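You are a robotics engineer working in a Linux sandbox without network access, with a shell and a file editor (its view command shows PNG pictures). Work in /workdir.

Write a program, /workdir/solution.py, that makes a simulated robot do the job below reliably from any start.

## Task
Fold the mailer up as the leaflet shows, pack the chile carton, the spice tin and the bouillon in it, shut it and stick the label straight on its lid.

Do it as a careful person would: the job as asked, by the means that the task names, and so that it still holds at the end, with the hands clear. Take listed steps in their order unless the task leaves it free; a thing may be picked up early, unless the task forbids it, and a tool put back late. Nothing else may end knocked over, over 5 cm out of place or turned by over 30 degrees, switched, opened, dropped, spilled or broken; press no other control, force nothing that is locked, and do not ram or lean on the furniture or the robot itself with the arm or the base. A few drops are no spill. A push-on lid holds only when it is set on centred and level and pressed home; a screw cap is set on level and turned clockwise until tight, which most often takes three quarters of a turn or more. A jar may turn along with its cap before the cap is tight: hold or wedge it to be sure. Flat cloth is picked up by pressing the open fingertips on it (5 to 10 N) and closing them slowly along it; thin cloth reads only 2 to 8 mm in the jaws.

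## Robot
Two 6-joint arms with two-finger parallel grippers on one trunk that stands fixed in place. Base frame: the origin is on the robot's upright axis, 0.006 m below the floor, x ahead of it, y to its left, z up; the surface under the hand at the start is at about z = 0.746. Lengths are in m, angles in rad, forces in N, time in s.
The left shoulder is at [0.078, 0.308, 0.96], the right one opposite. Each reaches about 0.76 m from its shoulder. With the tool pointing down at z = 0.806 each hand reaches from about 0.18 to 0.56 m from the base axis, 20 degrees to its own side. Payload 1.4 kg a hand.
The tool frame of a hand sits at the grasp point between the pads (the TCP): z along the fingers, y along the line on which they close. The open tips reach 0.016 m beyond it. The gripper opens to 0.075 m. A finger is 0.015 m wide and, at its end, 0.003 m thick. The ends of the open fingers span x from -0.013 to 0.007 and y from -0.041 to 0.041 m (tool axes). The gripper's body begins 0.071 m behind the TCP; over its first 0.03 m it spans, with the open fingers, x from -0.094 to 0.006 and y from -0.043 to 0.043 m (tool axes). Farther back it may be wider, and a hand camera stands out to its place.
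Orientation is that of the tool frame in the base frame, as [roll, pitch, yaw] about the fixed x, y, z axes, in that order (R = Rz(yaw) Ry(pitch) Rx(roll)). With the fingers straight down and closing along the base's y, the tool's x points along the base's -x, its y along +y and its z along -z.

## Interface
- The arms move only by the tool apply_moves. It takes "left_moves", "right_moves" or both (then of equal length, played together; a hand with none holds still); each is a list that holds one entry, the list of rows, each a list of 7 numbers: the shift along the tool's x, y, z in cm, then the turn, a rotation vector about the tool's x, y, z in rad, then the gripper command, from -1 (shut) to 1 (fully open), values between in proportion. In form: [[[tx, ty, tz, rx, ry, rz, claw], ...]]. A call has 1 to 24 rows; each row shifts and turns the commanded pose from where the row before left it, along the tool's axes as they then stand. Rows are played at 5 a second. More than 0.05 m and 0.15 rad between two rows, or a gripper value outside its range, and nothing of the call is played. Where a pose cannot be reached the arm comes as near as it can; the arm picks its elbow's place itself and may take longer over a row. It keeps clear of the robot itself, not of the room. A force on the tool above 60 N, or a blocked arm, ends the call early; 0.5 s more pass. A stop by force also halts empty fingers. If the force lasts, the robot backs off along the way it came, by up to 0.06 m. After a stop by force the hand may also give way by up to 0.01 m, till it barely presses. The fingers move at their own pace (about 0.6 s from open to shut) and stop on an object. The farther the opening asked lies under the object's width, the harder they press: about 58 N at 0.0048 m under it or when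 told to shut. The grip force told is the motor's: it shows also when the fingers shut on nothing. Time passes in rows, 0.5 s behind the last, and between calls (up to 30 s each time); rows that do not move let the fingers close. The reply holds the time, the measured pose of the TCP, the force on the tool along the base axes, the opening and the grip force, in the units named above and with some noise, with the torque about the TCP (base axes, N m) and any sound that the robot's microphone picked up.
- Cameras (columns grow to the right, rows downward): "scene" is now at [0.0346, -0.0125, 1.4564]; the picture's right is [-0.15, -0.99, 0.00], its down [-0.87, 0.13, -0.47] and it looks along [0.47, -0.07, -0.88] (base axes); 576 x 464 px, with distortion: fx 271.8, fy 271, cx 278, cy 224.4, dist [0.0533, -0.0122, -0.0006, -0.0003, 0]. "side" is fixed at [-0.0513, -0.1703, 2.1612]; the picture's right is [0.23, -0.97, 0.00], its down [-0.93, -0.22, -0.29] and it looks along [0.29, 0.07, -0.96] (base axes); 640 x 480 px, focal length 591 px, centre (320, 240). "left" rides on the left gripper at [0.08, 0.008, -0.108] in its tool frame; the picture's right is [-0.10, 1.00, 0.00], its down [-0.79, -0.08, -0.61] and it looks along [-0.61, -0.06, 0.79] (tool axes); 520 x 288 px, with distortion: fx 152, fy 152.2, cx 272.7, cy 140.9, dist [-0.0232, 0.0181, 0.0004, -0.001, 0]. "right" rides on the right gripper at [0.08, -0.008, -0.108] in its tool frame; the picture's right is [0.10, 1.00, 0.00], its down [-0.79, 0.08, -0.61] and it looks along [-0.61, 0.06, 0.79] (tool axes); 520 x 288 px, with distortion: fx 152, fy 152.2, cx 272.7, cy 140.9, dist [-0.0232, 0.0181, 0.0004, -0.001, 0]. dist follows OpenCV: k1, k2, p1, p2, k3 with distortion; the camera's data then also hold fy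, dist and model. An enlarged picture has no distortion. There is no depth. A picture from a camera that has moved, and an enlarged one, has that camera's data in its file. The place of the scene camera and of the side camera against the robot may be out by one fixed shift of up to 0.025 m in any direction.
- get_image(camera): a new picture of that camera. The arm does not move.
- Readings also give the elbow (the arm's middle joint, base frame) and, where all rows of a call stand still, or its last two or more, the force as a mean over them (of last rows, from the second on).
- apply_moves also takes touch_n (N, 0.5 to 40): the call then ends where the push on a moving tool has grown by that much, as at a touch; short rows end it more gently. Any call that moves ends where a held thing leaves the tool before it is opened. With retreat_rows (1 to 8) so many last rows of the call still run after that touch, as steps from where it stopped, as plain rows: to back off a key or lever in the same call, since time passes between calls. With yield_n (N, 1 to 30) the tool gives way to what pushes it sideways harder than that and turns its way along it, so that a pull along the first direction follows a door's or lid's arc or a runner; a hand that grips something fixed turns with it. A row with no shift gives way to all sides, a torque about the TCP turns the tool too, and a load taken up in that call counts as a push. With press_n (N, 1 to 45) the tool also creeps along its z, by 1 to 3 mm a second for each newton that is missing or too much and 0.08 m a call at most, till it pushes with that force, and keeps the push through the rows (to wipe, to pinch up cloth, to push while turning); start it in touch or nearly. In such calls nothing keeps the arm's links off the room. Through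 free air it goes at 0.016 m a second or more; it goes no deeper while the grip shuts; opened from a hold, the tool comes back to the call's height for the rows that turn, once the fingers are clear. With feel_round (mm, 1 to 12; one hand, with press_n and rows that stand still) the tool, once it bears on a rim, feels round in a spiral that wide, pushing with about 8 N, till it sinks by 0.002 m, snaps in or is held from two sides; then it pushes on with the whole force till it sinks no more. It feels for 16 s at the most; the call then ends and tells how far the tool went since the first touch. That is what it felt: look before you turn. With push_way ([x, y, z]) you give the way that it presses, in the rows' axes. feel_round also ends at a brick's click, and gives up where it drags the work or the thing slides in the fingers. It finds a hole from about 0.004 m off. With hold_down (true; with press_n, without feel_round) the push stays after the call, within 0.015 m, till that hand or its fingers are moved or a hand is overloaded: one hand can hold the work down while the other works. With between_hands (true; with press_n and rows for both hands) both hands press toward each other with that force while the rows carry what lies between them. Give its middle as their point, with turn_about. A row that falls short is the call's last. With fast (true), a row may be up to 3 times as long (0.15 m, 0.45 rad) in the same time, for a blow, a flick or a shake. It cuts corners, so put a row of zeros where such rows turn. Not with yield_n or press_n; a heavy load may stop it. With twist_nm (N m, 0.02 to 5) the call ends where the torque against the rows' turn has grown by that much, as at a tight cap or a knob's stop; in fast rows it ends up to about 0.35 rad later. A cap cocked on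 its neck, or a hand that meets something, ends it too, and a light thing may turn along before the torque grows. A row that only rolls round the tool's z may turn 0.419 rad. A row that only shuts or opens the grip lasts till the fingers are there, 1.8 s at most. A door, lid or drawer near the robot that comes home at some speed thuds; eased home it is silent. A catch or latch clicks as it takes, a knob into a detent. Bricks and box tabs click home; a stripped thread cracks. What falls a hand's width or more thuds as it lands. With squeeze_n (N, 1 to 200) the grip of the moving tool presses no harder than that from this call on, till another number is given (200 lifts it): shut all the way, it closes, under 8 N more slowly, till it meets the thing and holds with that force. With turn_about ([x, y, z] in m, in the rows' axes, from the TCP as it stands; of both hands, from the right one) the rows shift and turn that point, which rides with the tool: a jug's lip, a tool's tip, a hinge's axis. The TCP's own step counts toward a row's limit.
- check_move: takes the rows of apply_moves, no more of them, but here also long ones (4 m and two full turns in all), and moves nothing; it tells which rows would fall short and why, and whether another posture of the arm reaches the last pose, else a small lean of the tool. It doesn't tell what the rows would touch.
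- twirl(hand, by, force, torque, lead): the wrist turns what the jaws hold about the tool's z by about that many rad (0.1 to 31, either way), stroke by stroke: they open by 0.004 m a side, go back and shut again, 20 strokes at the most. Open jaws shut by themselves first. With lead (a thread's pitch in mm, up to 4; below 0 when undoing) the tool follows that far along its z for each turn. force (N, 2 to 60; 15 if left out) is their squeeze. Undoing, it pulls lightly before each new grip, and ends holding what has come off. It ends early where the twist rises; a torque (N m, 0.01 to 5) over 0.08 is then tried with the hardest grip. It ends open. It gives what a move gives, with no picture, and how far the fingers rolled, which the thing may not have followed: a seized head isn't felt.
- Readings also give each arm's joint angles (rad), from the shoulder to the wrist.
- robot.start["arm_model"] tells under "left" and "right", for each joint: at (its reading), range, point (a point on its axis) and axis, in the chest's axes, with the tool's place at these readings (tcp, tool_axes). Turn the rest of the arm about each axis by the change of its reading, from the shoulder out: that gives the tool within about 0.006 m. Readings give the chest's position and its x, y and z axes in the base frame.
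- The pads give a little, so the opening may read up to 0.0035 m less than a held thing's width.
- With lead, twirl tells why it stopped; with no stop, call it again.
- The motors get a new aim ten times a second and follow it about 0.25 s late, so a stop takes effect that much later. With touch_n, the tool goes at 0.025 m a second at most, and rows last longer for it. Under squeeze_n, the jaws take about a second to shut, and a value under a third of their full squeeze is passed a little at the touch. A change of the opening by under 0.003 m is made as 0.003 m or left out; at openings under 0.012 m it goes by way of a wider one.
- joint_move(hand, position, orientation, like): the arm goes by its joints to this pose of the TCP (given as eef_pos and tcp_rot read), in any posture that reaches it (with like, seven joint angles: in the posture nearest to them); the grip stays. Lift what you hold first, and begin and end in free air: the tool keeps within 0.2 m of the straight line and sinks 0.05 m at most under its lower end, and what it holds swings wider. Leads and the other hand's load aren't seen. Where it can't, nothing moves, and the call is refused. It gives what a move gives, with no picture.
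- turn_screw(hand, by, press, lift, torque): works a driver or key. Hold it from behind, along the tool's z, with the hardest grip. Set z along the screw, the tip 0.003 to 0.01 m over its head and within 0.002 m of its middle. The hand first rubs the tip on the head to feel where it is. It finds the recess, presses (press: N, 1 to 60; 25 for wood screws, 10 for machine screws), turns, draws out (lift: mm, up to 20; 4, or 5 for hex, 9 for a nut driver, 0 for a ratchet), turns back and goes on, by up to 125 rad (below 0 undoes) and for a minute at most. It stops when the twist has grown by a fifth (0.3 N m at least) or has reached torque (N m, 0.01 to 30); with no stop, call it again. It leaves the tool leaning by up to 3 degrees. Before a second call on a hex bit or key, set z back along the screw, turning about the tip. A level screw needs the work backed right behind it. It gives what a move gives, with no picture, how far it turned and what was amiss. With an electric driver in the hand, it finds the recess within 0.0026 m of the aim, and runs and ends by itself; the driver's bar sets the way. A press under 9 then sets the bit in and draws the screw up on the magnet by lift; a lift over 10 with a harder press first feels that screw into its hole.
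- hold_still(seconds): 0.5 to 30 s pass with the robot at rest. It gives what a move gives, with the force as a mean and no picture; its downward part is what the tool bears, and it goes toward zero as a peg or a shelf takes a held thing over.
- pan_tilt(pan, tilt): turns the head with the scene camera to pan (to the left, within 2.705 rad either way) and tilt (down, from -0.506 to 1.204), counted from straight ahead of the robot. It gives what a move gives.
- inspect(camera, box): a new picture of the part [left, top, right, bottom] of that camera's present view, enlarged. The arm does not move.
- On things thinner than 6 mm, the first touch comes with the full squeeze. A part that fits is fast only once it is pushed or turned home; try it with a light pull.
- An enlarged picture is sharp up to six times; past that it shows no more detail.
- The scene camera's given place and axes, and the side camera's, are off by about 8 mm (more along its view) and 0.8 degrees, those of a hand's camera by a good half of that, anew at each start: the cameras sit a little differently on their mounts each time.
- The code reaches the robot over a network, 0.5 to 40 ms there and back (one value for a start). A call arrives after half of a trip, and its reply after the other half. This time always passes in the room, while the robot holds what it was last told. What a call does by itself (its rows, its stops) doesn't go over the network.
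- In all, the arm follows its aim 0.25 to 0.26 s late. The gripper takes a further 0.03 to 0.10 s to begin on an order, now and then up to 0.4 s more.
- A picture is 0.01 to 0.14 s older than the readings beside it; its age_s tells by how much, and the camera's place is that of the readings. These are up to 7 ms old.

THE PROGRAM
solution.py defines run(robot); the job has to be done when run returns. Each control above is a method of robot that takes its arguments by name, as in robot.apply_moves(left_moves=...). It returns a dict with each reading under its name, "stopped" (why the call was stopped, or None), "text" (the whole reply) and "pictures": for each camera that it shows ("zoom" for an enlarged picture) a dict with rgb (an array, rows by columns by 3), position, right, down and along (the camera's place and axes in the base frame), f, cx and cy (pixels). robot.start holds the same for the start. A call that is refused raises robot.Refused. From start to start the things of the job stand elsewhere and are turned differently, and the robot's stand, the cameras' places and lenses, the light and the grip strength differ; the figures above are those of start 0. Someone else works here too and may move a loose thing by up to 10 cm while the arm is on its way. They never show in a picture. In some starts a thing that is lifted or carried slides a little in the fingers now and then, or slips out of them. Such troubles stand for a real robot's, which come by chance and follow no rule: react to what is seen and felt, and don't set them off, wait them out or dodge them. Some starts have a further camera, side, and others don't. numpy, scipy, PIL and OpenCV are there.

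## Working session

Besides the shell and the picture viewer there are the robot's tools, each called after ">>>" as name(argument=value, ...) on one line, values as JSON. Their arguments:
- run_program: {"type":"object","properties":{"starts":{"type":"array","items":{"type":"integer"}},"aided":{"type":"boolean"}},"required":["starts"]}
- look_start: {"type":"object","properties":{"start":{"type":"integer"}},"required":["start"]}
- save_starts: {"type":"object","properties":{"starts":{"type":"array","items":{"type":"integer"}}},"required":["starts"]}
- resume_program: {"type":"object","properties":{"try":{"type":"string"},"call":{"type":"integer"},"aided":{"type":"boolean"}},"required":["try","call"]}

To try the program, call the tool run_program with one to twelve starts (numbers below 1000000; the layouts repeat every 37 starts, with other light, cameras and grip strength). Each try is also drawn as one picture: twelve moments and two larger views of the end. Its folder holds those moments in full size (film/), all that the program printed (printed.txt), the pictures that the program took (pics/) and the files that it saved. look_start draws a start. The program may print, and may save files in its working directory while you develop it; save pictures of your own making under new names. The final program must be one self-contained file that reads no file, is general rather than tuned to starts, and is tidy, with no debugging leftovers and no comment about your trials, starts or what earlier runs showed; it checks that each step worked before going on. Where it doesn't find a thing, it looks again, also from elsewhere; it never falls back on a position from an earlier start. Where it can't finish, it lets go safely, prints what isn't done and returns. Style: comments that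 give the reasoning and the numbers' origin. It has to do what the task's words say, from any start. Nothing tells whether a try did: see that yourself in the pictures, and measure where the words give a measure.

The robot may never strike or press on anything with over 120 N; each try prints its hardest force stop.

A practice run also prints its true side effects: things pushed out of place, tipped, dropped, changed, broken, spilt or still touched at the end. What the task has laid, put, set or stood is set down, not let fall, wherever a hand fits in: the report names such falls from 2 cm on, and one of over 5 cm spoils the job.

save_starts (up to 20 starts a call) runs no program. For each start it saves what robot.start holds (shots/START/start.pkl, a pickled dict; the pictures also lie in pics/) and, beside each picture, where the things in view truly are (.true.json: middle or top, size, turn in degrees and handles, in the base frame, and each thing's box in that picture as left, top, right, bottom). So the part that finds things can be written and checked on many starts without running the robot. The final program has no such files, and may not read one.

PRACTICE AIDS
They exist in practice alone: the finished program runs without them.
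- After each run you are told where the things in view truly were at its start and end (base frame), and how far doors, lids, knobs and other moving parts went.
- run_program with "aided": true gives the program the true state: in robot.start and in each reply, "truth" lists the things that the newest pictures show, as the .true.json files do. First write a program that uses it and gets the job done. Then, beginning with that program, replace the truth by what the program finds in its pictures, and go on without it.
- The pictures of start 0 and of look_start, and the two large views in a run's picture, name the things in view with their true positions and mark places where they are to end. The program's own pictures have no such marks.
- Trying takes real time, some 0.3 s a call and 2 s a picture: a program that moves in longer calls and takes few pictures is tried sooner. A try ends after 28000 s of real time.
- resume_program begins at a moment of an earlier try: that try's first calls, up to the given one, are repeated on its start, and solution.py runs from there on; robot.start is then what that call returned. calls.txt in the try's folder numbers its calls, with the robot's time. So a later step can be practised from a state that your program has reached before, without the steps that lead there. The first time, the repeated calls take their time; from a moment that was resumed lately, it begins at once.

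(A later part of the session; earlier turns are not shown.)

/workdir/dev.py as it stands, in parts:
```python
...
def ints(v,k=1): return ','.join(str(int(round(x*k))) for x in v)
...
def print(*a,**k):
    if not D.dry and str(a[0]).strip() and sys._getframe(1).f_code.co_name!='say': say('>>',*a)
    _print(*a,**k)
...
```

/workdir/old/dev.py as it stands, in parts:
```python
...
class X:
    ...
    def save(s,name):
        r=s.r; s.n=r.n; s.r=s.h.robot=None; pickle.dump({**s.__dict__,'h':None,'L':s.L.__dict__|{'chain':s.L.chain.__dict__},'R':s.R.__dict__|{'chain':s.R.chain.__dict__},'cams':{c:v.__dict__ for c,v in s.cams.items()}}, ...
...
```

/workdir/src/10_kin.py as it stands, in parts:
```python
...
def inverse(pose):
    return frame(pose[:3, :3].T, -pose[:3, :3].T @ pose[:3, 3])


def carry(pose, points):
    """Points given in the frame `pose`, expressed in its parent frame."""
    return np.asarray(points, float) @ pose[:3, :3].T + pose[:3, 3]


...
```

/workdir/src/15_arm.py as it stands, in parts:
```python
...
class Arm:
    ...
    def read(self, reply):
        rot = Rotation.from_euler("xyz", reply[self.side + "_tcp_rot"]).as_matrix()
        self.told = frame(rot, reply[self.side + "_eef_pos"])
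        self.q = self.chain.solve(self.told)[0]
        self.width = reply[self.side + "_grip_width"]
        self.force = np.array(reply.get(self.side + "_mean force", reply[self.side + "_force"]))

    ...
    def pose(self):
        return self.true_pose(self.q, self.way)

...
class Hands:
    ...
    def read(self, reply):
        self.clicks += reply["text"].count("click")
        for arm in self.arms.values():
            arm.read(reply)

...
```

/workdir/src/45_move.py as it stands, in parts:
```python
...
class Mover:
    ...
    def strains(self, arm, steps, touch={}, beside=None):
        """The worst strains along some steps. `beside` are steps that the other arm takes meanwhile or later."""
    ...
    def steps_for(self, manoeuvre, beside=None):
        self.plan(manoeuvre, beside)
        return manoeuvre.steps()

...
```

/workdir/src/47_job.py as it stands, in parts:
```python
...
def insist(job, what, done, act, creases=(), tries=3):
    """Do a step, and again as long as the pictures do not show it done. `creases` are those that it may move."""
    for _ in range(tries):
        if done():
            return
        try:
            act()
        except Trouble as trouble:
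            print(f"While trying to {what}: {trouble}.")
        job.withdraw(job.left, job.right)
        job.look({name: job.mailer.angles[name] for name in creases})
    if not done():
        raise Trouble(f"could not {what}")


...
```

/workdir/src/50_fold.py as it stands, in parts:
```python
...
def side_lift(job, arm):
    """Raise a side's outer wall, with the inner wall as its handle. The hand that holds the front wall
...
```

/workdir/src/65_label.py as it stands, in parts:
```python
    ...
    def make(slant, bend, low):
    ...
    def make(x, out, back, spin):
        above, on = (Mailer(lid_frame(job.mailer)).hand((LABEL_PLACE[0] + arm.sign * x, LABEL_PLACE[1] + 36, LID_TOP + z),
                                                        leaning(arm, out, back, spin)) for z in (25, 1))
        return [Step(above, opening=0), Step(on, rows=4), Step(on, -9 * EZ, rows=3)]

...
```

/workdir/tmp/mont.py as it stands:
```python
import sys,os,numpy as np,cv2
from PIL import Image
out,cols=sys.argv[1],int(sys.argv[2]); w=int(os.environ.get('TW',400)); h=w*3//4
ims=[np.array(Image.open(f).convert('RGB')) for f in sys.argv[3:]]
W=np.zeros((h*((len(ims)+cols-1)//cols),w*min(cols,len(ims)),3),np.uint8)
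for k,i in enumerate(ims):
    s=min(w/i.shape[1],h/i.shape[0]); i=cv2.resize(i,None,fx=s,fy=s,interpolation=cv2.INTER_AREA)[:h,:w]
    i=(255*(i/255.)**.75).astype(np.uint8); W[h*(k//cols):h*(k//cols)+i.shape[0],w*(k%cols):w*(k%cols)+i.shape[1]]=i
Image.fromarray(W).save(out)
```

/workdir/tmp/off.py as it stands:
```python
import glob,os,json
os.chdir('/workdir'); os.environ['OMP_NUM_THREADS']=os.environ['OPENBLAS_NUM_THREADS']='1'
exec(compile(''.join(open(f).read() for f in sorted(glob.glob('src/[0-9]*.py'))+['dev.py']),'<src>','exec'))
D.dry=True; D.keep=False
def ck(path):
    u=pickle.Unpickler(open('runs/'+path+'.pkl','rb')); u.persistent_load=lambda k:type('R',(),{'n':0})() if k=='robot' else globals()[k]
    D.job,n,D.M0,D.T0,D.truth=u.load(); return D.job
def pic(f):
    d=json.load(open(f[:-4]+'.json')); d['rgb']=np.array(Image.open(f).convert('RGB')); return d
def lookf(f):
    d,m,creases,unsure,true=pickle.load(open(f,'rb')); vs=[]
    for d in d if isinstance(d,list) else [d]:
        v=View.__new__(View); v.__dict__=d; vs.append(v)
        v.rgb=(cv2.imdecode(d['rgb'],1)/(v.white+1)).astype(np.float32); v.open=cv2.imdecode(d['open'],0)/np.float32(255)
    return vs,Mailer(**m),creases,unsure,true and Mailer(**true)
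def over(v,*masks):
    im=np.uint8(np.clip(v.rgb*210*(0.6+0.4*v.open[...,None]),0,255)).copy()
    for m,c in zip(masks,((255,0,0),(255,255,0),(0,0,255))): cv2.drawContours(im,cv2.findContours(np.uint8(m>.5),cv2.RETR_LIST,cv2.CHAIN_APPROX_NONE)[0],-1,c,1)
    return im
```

```bash
cd /workdir; for d in runs/083_*; do echo "## ${d#runs/083_}: $(grep "^>>\|^FAIL\|^!!" $d/log.txt | grep -v "click, click\|guided stopped" | sed 's/While trying to //;s/the commanded pose is now the measured one//' | cut -c1-120 | awk '!s[$0]++' | head -6| tr '\n' ';')"; done; python3 tmp/mont.py tmp/a.png 6 runs/083_*/leaf.png; python3 -c "
from PIL import Image
im=Image.open('tmp/a.png'); im.resize((1000,int(1000*im.height/im.width))).save('tmp/a.png')"
```

```text
## start0: >> pack the bouillon: the bouillon has moved.;
## start11: !! 383 put_in stopped in row 6 (left hand): the held thing left the tool; ;>> pack the spice tin: stopped in row 6 (left hand): the held thing left the tool; .;
## start18: >> pack the bouillon: the bouillon has moved.;
## start20: >> measure the arms' errors: the right camera does not show the flat mailer clearly.;FAIL Trouble("could not measure the arms' errors") phases:2842 getting_ready:1491 insist:1411;
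## start22: >> fold the front wall: the finger has slipped off.;
## start23: 
## start28: FAIL Trouble('could not fold the right outer wall and the back wall') phases:2842 sides:2334 fold_in_turn:1987 insist:14;
## start3: !! 495 put_in right hand out of reach, approached as far as the arm can: row 1 (row 1: the arm can't take that pose from;>> pack the bouillon: out of reach.;>> lay the label on the lid: the feeder has moved.;
## start5: 
## start7: !! 557 play the right forearm leant on something, up to 4 N;
## start8: !! 572 play the left forearm leant on something, up to 4 N;
## start9: FAIL Trouble('the bouillon is not to be seen') phases:2842 packing:1775 insist:1402 is_packed:1767 find:1353;
```

View /workdir/tmp/a.png

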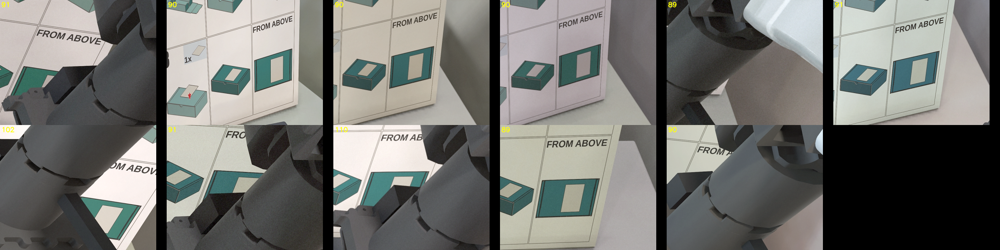

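```bash
cd /workdir && python3 - <<'E'
import cv2,numpy as np
from PIL import Image
for s in (11,18,22,28,8):
    f=np.array(Image.open(f'runs/083_start{s}/leaf.png').convert('RGB')).astype(float); teal=np.uint8(f[...,0]<.6*np.percentile(f[...,0],70))
    cs,hi=cv2.findContours(teal,cv2.RETR_CCOMP,cv2.CHAIN_APPROX_NONE)
    i=max((k for k in range(len(cs)) if hi[0,k,3]>=0),key=lambda k:cv2.contourArea(cs[k]))
    def quad(p):
        p=p[:,0].astype(np.float32); return np.array([p[(p@d).argmax()] for d in ((-1,-1),(1,-1),(1,1),(-1,1))])
    H=cv2.getPerspectiveTransform(quad(cs[hi[0,i,3]]),np.float32([(-105,68),(105,68),(105,-68),(-105,-68)]))
    print(s,cv2.perspectiveTransform(quad(cs[i])[None],H)[0].mean(0))
E
W=170 ./lg 9 425 470 | grep -v "travel |\s*$" | tail -22; head -12 runs/083_start20/log.txt | cut -c1-150;  W=170 ./lq 28 285 400 | grep -v "recheck" | head -50
```

```text
11 [20.46192    -0.04682255]
18 [19.723066    0.26175976]
22 [19.713049    0.22657299]
28 [20.574368    0.09055042]
8 [20.9535    -0.4808979]
425 insist r29,-1,134 e0,1,-5 f-1,0,-2 |
431 recheck bouillon None True 0.97 err -3,0,6/1
easiest l pack_pick 32,0,0 Rfe:9 Ro:17 Rt:10 Ri:4 spice tin:16 Rbe:7
easiest l pack_pick 39,1,0 Rfe:10 Ro:18 Rt:10 Ri:4 spice tin:17 Rbe:6
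easiest l shove 0,0,6,87 spice tin:12
plan l shove.<locals>.push gap=0.03 out=-0.31 back=6 spin=87 | spice tin:12 (1s)
434 shove l49,-5,55 e0,0,-2 f0,-1,-1 | MAI407,150,742/-92/0 CAR403,203,752/180/0 TIN412,138,752/-3/0 BOU403,80,751/-2/0
439 look 0.59 48.8,5.3/4.7 tuck0-4 Rw1+5
443 look 0.90 0.7,2.4/0.0
444 recheck bouillon None False 0.00
446 recheck bouillon None None 0.00
448 recheck bouillon left None 0.00
450 recheck bouillon right None 0.00
453 recheck bouillon None None 0.00
455 recheck bouillon left None 0.00
458 recheck bouillon None None 0.43
460 recheck bouillon right None 0.00
463 recheck bouillon None None 0.00
465 recheck bouillon left None 0.00
468 recheck bouillon None None 0.00
470 recheck bouillon right None 0.00
1 survey travel | MAI354,152,740/-115/0 CAR584,410,748/165/0 TIN330,445,747/135/0 BOU504,-155,747/3/0 LAB516,-300,814/-114/0 FEE546,-314,776/-114/0
leaflet 0.84 849,-254,852
leaflet 0.22 491,-268,852
8 recheck label feeder None True 0.99
9 seen 0.98 371,146,-116
>> While trying to measure the arms' errors: the right camera does not show the flat mailer clearly.
88 seen 0.98 371,146,-116
89 seen 0.98 371,146,-116
>> While trying to measure the arms' errors: the right camera does not show the flat mailer clearly.
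168 seen 0.98 371,146,-116
169 seen 0.98 371,146,-116
>> While trying to measure the arms' errors: the right camera does not show the flat mailer clearly.
287 hold r0,-7,3 e-2,-3,2 f0,-1,2 | MAI415,99,732/-88/0
288 hold r0,-7,3 e4,-8,-7 f0,0,21 |
293 attempt l-118,-25,87 e-1,1,-2 f0,0,-2 | Lfe97
301 attempt l-118,24,87 e-2,2,-1 f1,0,-1 | Lbe89
303 insist r0,-7,33 e-7,1,0 f0,0,-1 |
== ears call 307 t592 cpu83
313 by_front_wall l-65,-75,35 e-3,-8,-8 f1,1,2 | Lfe94
314 by_front_wall l-65,-75,35 e-2,-2,-6 f1,-1,1 w2.2/35 | MAI412,100,732/-88/0 F77
315 by_front_wall l-67,-70,30 e-1,-1,-2 f-1,-2,20 w2.2/35 | MAI413,100,732/-88/0 F88
319 play l-71,-69,46 e-4,-2,-5 f0,2,-2 w2.2/35 r249,-3,21 e-1,-1,-1 f0,0,1 | MAI411,107,745/-88/5 F84 Lo3.5
320 play r211,-3,21 e7,-3,-3 f2,-1,0 | MAI409,111,744/-87/5
321 play l-66,-69,30 e-11,-7,-2 f-10,-3,23 w2.4/35 r197,-3,45 e4,1,-1 f3,3,-2 | MAI407,114,732/-86/0 F89 Lo0.7 Ro11 Rt16 Ri14
323 play r183,-3,127 e-4,-3,1 f-1,0,-2 | MAI408,113,732/-86/0 Ro0.0 Rt22 Ri-1.4
324 play l-66,-69,30 e-11,-6,-2 f-8,-2,22 w2.2/35 |
327 look 0.98 Ro0+5 Ri20-8
328 insist l-54,-63,115 e0,4,0 f1,0,-1 | MAI409,109,732/-87/0
332 look 0.98 Ri20-2
338 by_front_wall l-61,-68,36 e-5,-7,-4 f0,1,1 |
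339 by_front_wall l-61,-68,36 e-3,-3,-3 f-1,0,1 w2.2/35 | MAI407,108,732/-86/0
340 by_front_wall l-64,-71,33 e-1,-2,-3 f-1,-1,22 w2.2/35 |
344 play l-69,-70,49 e-4,-2,-4 f1,2,-2 w2.2/35 r249,-3,21 e0,-1,1 f1,0,1 | MAI404,114,746/-86/6 F84 Lo3.3
345 play r211,-3,21 e1,0,0 f0,3,-1 |
346 play l-64,-70,33 e-10,-6,-2 f-10,-2,23 w2.2/35 r182,-3,35 e-3,0,4 f2,3,-1 | MAI400,119,732/-86/0 F90 Lo0.8 Ro7 Rt44 Ri8
348 play r167,-3,117 e-2,-1,1 f-1,0,-1 | MAI401,119,732/-85/0 Ro0.0 Rt40 Ri-0.6
349 play l-64,-70,33 e-10,-6,-2 f-7,-1,22 w2.2/35 |
352 look 0.98 -1.3,0.4/-0.6 Ro0+10 Ri39-13 Rw1-5
353 insist l-53,-63,118 e-1,7,0 f1,1,-1 | MAI404,118,732/-85/0
363 by_front_wall l-62,-68,36 e-3,-7,-4 f0,1,2 |
364 by_front_wall l-62,-68,36 e-1,-3,-4 f0,0,1 w2.2/36 | MAI402,118,732/-85/0
365 by_front_wall l-63,-71,32 e-1,-1,-2 f-3,-2,25 w2.2/35 | F87
369 play l-68,-69,48 e-3,-3,-4 f1,1,-2 w2.2/34 r249,-3,21 e0,-2,1 f0,0,1 | MAI398,122,747/-85/6 F84 Lo3.9
370 play r211,-3,21 e-1,0,0 f0,3,-1 | MAI397,121,747/-85/6
371 play l-63,-69,32 e-7,-8,-2 f-10,-3,23 w2.2/35 r178,-3,40 e-2,-3,1 f1,3,-2 | MAI393,124,732/-85/0 F90 Lo0.7 Ro6 Rt60 Ri3.5
373 play r162,-3,121 e-1,0,0 f0,0,-2 | MAI393,124,732/-84/0 Ro-0.0 Rt46 Ri-0.1
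374 play l-63,-69,32 e-7,-7,-2 f-7,-1,23 w2.2/35 |
377 look 0.98 -1.5,0.3/-1.0 Ro-0+11 Ri46-13 Rw1-5
378 insist l-55,-61,117 e-1,4,3 f1,0,-1 | MAI396,123,732/-85/0
382 look 0.98 Ro-0+2
388 by_front_wall l-62,-68,36 e-4,-8,-6 f0,-1,1 |
389 by_front_wall l-62,-68,36 e-2,-3,-5 f0,0,1 w2.2/35 | MAI394,122,732/-85/0 F88
390 by_front_wall l-64,-71,31 e-2,-2,-2 f-1,-1,22 w2.2/35 |
394 play l-69,-69,47 e-4,0,-4 f1,2,-2 w2.2/35 r249,-3,21 e0,0,-1 f0,0,1 | MAI392,129,746/-85/6 F84 Lo3.3
395 play r211,-3,21 e-1,-2,-4 f0,3,-2 |
396 play l-64,-69,31 e-6,-6,-1 f-9,-3,23 w2.2/35 r177,-3,41 e-2,-1,0 f1,3,-1 | MAI387,129,732/-84/0 F90 Lo0.7 Ro5 Rt65 Ri3.0
398 play r161,-3,121 e-4,-2,2 f0,0,-1 | MAI387,128,732/-84/0 Ro-0.0 Rt47 Ri-0.0
399 play l-64,-69,31 e-6,-6,-1 f-7,-2,23 w2.2/35 |
```

```bash
cd /workdir && cat > tmp/c6.py <<'E'
exec(open('tmp/off.py').read())
for s in (28,8,22,0,5,9):
    j=ck(f'083_start{s}/ears'); f=side_lift(j,j.right); st=j.steps_for(f); print(s,ints(f.settings.values()),ints(carry(inverse(j.mailer.pose),j.room.things['label feeder'].pose[:3,3]),1000))
    if s==28:
      for r in (45,52):
        for x in f.make(-3,r,18): print({k:int(v) for k,v in j.strains(j.right,[x],f.touch).items() if v>1},end='')
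        print()
E
python3 tmp/c6.py; for d in runs/083_*; do echo "${d#runs/083_} $(grep "play.*[lr]-\?19[0-9],-\?[0-9]*,4[0-9] " $d/log.txt | sed 's/.*|//;s/ \(MAI\|F\)[-0-9,\/]*//g' | tr '\n' ';')"; done | cut -c1-120
```

```text
28 -3,37,18 434,21,36
{}{'label feeder': 9}{}{}{}{}{}{}{}{}{}{}
{'label feeder': 8}{'label feeder': 19}{}{}{}{}{}{}{}{}{}{}
8 -25,28,18 380,115,36
22 -6,38,18 424,63,36
0 6,32,18 418,90,36
5 -3,36,18 417,32,36
9 -3,40,18 422,80,36
start0  Lo0.8 Ro21 Rt9 Ri8; Lo20 Lt10 Li9;
start11  Lo0.7 Ro17 Rt12 Ri12; Lo19 Lt10 Li9;
start18  Lo0.8 Ro22 Rt10 Ri9; Lo20 Lt10 Li9;
start20 
start22  Lo0.8 Ro21 Rt9 Ri8; Lo18 Lt11 Li10;
start23  Lo0.7 Ro18 Rt12 Ri11; Lo19 Lt11 Li10;
start28  Lo0.7 Ro11 Rt16 Ri14;
start3  Lo0.8 Ro20 Rt10 Ri9; Lo20 Lt10 Li9;
start5  Lo0.8 Ro20 Rt9 Ri8; Lo22 Lt10 Li9;
start7  Lo0.8 Ro21 Rt9 Ri8; Lo17 Lt11 Li10;
start8  Lo0.7 Ro18 Rt12 Ri11; Lo18 Lt11 Li10;
start9  Lo0.7 Ro21 Rt10 Ri9; Lo20 Lt11 Li10;
```

```bash
cd /workdir && W=200 ./lg 9 380 426 | grep "put_in\|picked\|look" | grep -v "travel" | cut -c1-150; for s in 23 5 3; do echo "# $s"; grep "put_in.*BOU\|!!.*put_in" runs/083_start$s/log.txt | grep -v travel | cut -c1-170; done
```

```text
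382 picked_up l-335,154,25 e0,-3,-2 f0,0,1 |
386 picked_up l-335,154,5 e0,2,0 f1,0,1 |
387 picked_up l-335,154,5 e0,2,0 f0,0,2 w47.8/16 | TIN558,403,749/27/0
388 picked_up l-335,154,30 e1,-5,-7 f0,0,-2 w47.8/16 | TIN551,402,765/27/1
392 look 0.96 0.7,1.6/-0.1
394 put_in l11,8,38 e-3,-6,-5 f0,0,0 w47.8/16 | TIN404,61,775/-1/2
397 put_in l2,8,7 e6,-1,2 f2,1,0 w47.8/15 | TIN410,61,752/-1/0
398 put_in l2,8,7 e4,0,2 f2,1,-1 |
399 put_in l1,8,98 e6,7,6 f0,0,-1 |
404 look 0.98 0.8,2.0/-0.1
409 picked_up r379,-39,25 e-2,-4,-3 f0,0,1 |
411 picked_up r379,-39,5 e0,-3,-2 f1,-1,4 |
412 picked_up r379,-39,5 e0,-2,-2 f0,-1,4 w45.6/10 | BOU366,-308,749/11/0
413 picked_up r379,-39,30 e0,2,0 f0,0,-2 w45.6/10 | BOU370,-308,775/11/0
416 look 0.95 0.9,1.9/-0.3
418 put_in r51,-1,44 e-1,-7,-9 f-3,2,-1 w45.6/9 | BOU397,21,781/1/16
422 put_in r57,-1,13 e4,-1,6 f1,-1,3 w45.6/10 | MAI404,70,742/-90/0 BOU403,10,765/1/18
423 put_in r57,-1,13 e4,0,5 f1,-1,3 | MAI405,73,742/-90/0 CAR403,130,752/179/0 TIN411,65,752/-2/0 BOU404,7,751/-1/0
424 put_in r29,-1,104 e-2,3,-3 f3,-2,-1 |
# 23
439 put_in r51,8,44 e1,-2,-3 f0,0,1 w47.4/11 | BOU424,-1,785/-175/15
443 put_in r57,8,13 e-8,9,16 f0,-1,6 w47.4/11 | MAI423,54,742/-82/0 CAR416,111,752/7/0 TIN431,52,752/-173/0 BOU434,5,774/-175/13
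444 put_in r57,8,13 e-8,10,16 f1,-2,6 | TIN432,53,752/-173/0 BOU435,2,751/-175/0
# 5
461 put_in r51,-1,44 e2,-3,-4 f0,0,1 w45.2/12 | BOU398,-15,788/7/16
465 put_in r57,-1,13 e2,1,3 f0,0,1 w45.2/12 | TIN398,33,754/5/0 BOU403,-20,764/7/16
466 put_in r57,-1,13 e2,0,3 f0,-1,1 | TIN398,37,754/4/0 BOU403,-22,754/6/0
# 3
493 put_in r51,-2,44 e0,-1,-1 f0,0,1 w44.6/11 | BOU408,-52,789/-176/16
494 put_in r57,-2,13 e-6,7,15 f0,-2,8 w44.6/11 | MAI411,0,743/-83/0 CAR404,57,754/-173/0 TIN423,-6,753/-174/0 BOU416,-52,775/-176/15
!! 495 put_in right hand out of reach, approached as far as the arm can: row 1 (row 1: the arm can't take that pose from this posture; short by 0.0 m and 0.052 rad)
```

```bash
cd /workdir && wc -l src/*.py && cat exp/full.py
```

```text
   131 src/10_kin.py
   239 src/15_arm.py
   142 src/20_see.py
   126 src/25_blank.py
    91 src/30_mailer.py
   180 src/35_plan.py
   186 src/40_eyes.py
   198 src/45_move.py
   204 src/47_job.py
    97 src/48_slide.py
   184 src/49_packs.py
   131 src/49_place.py
   432 src/50_fold.py
   178 src/60_lid.py
   159 src/65_label.py
    17 src/70_run.py
  2695 total
@hook(None,'label_offset')
def _(old,j):
    r=old(j); say('label offset',None if r is None else ints(r*(1000,1000,1/DEG))); return r
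def run(robot):
    phases(begin(robot), *STAGES.values())
@hook(None,'lid_flaps')
def _(old,j): old(j); checkpoint('lid_flaps')
@hook(None,'calibrate')
def _(old,j):
    old(j)
    if 'leaflet' in j.room.things:
        v=j.eyes.view(None,carry(j.room.things['leaflet'].pose,grid_mm((100,230),(-160,-10),(40,)))); save_pic(np.uint8(np.clip(v.rgb*220,0,255)),'leaf.png')
```

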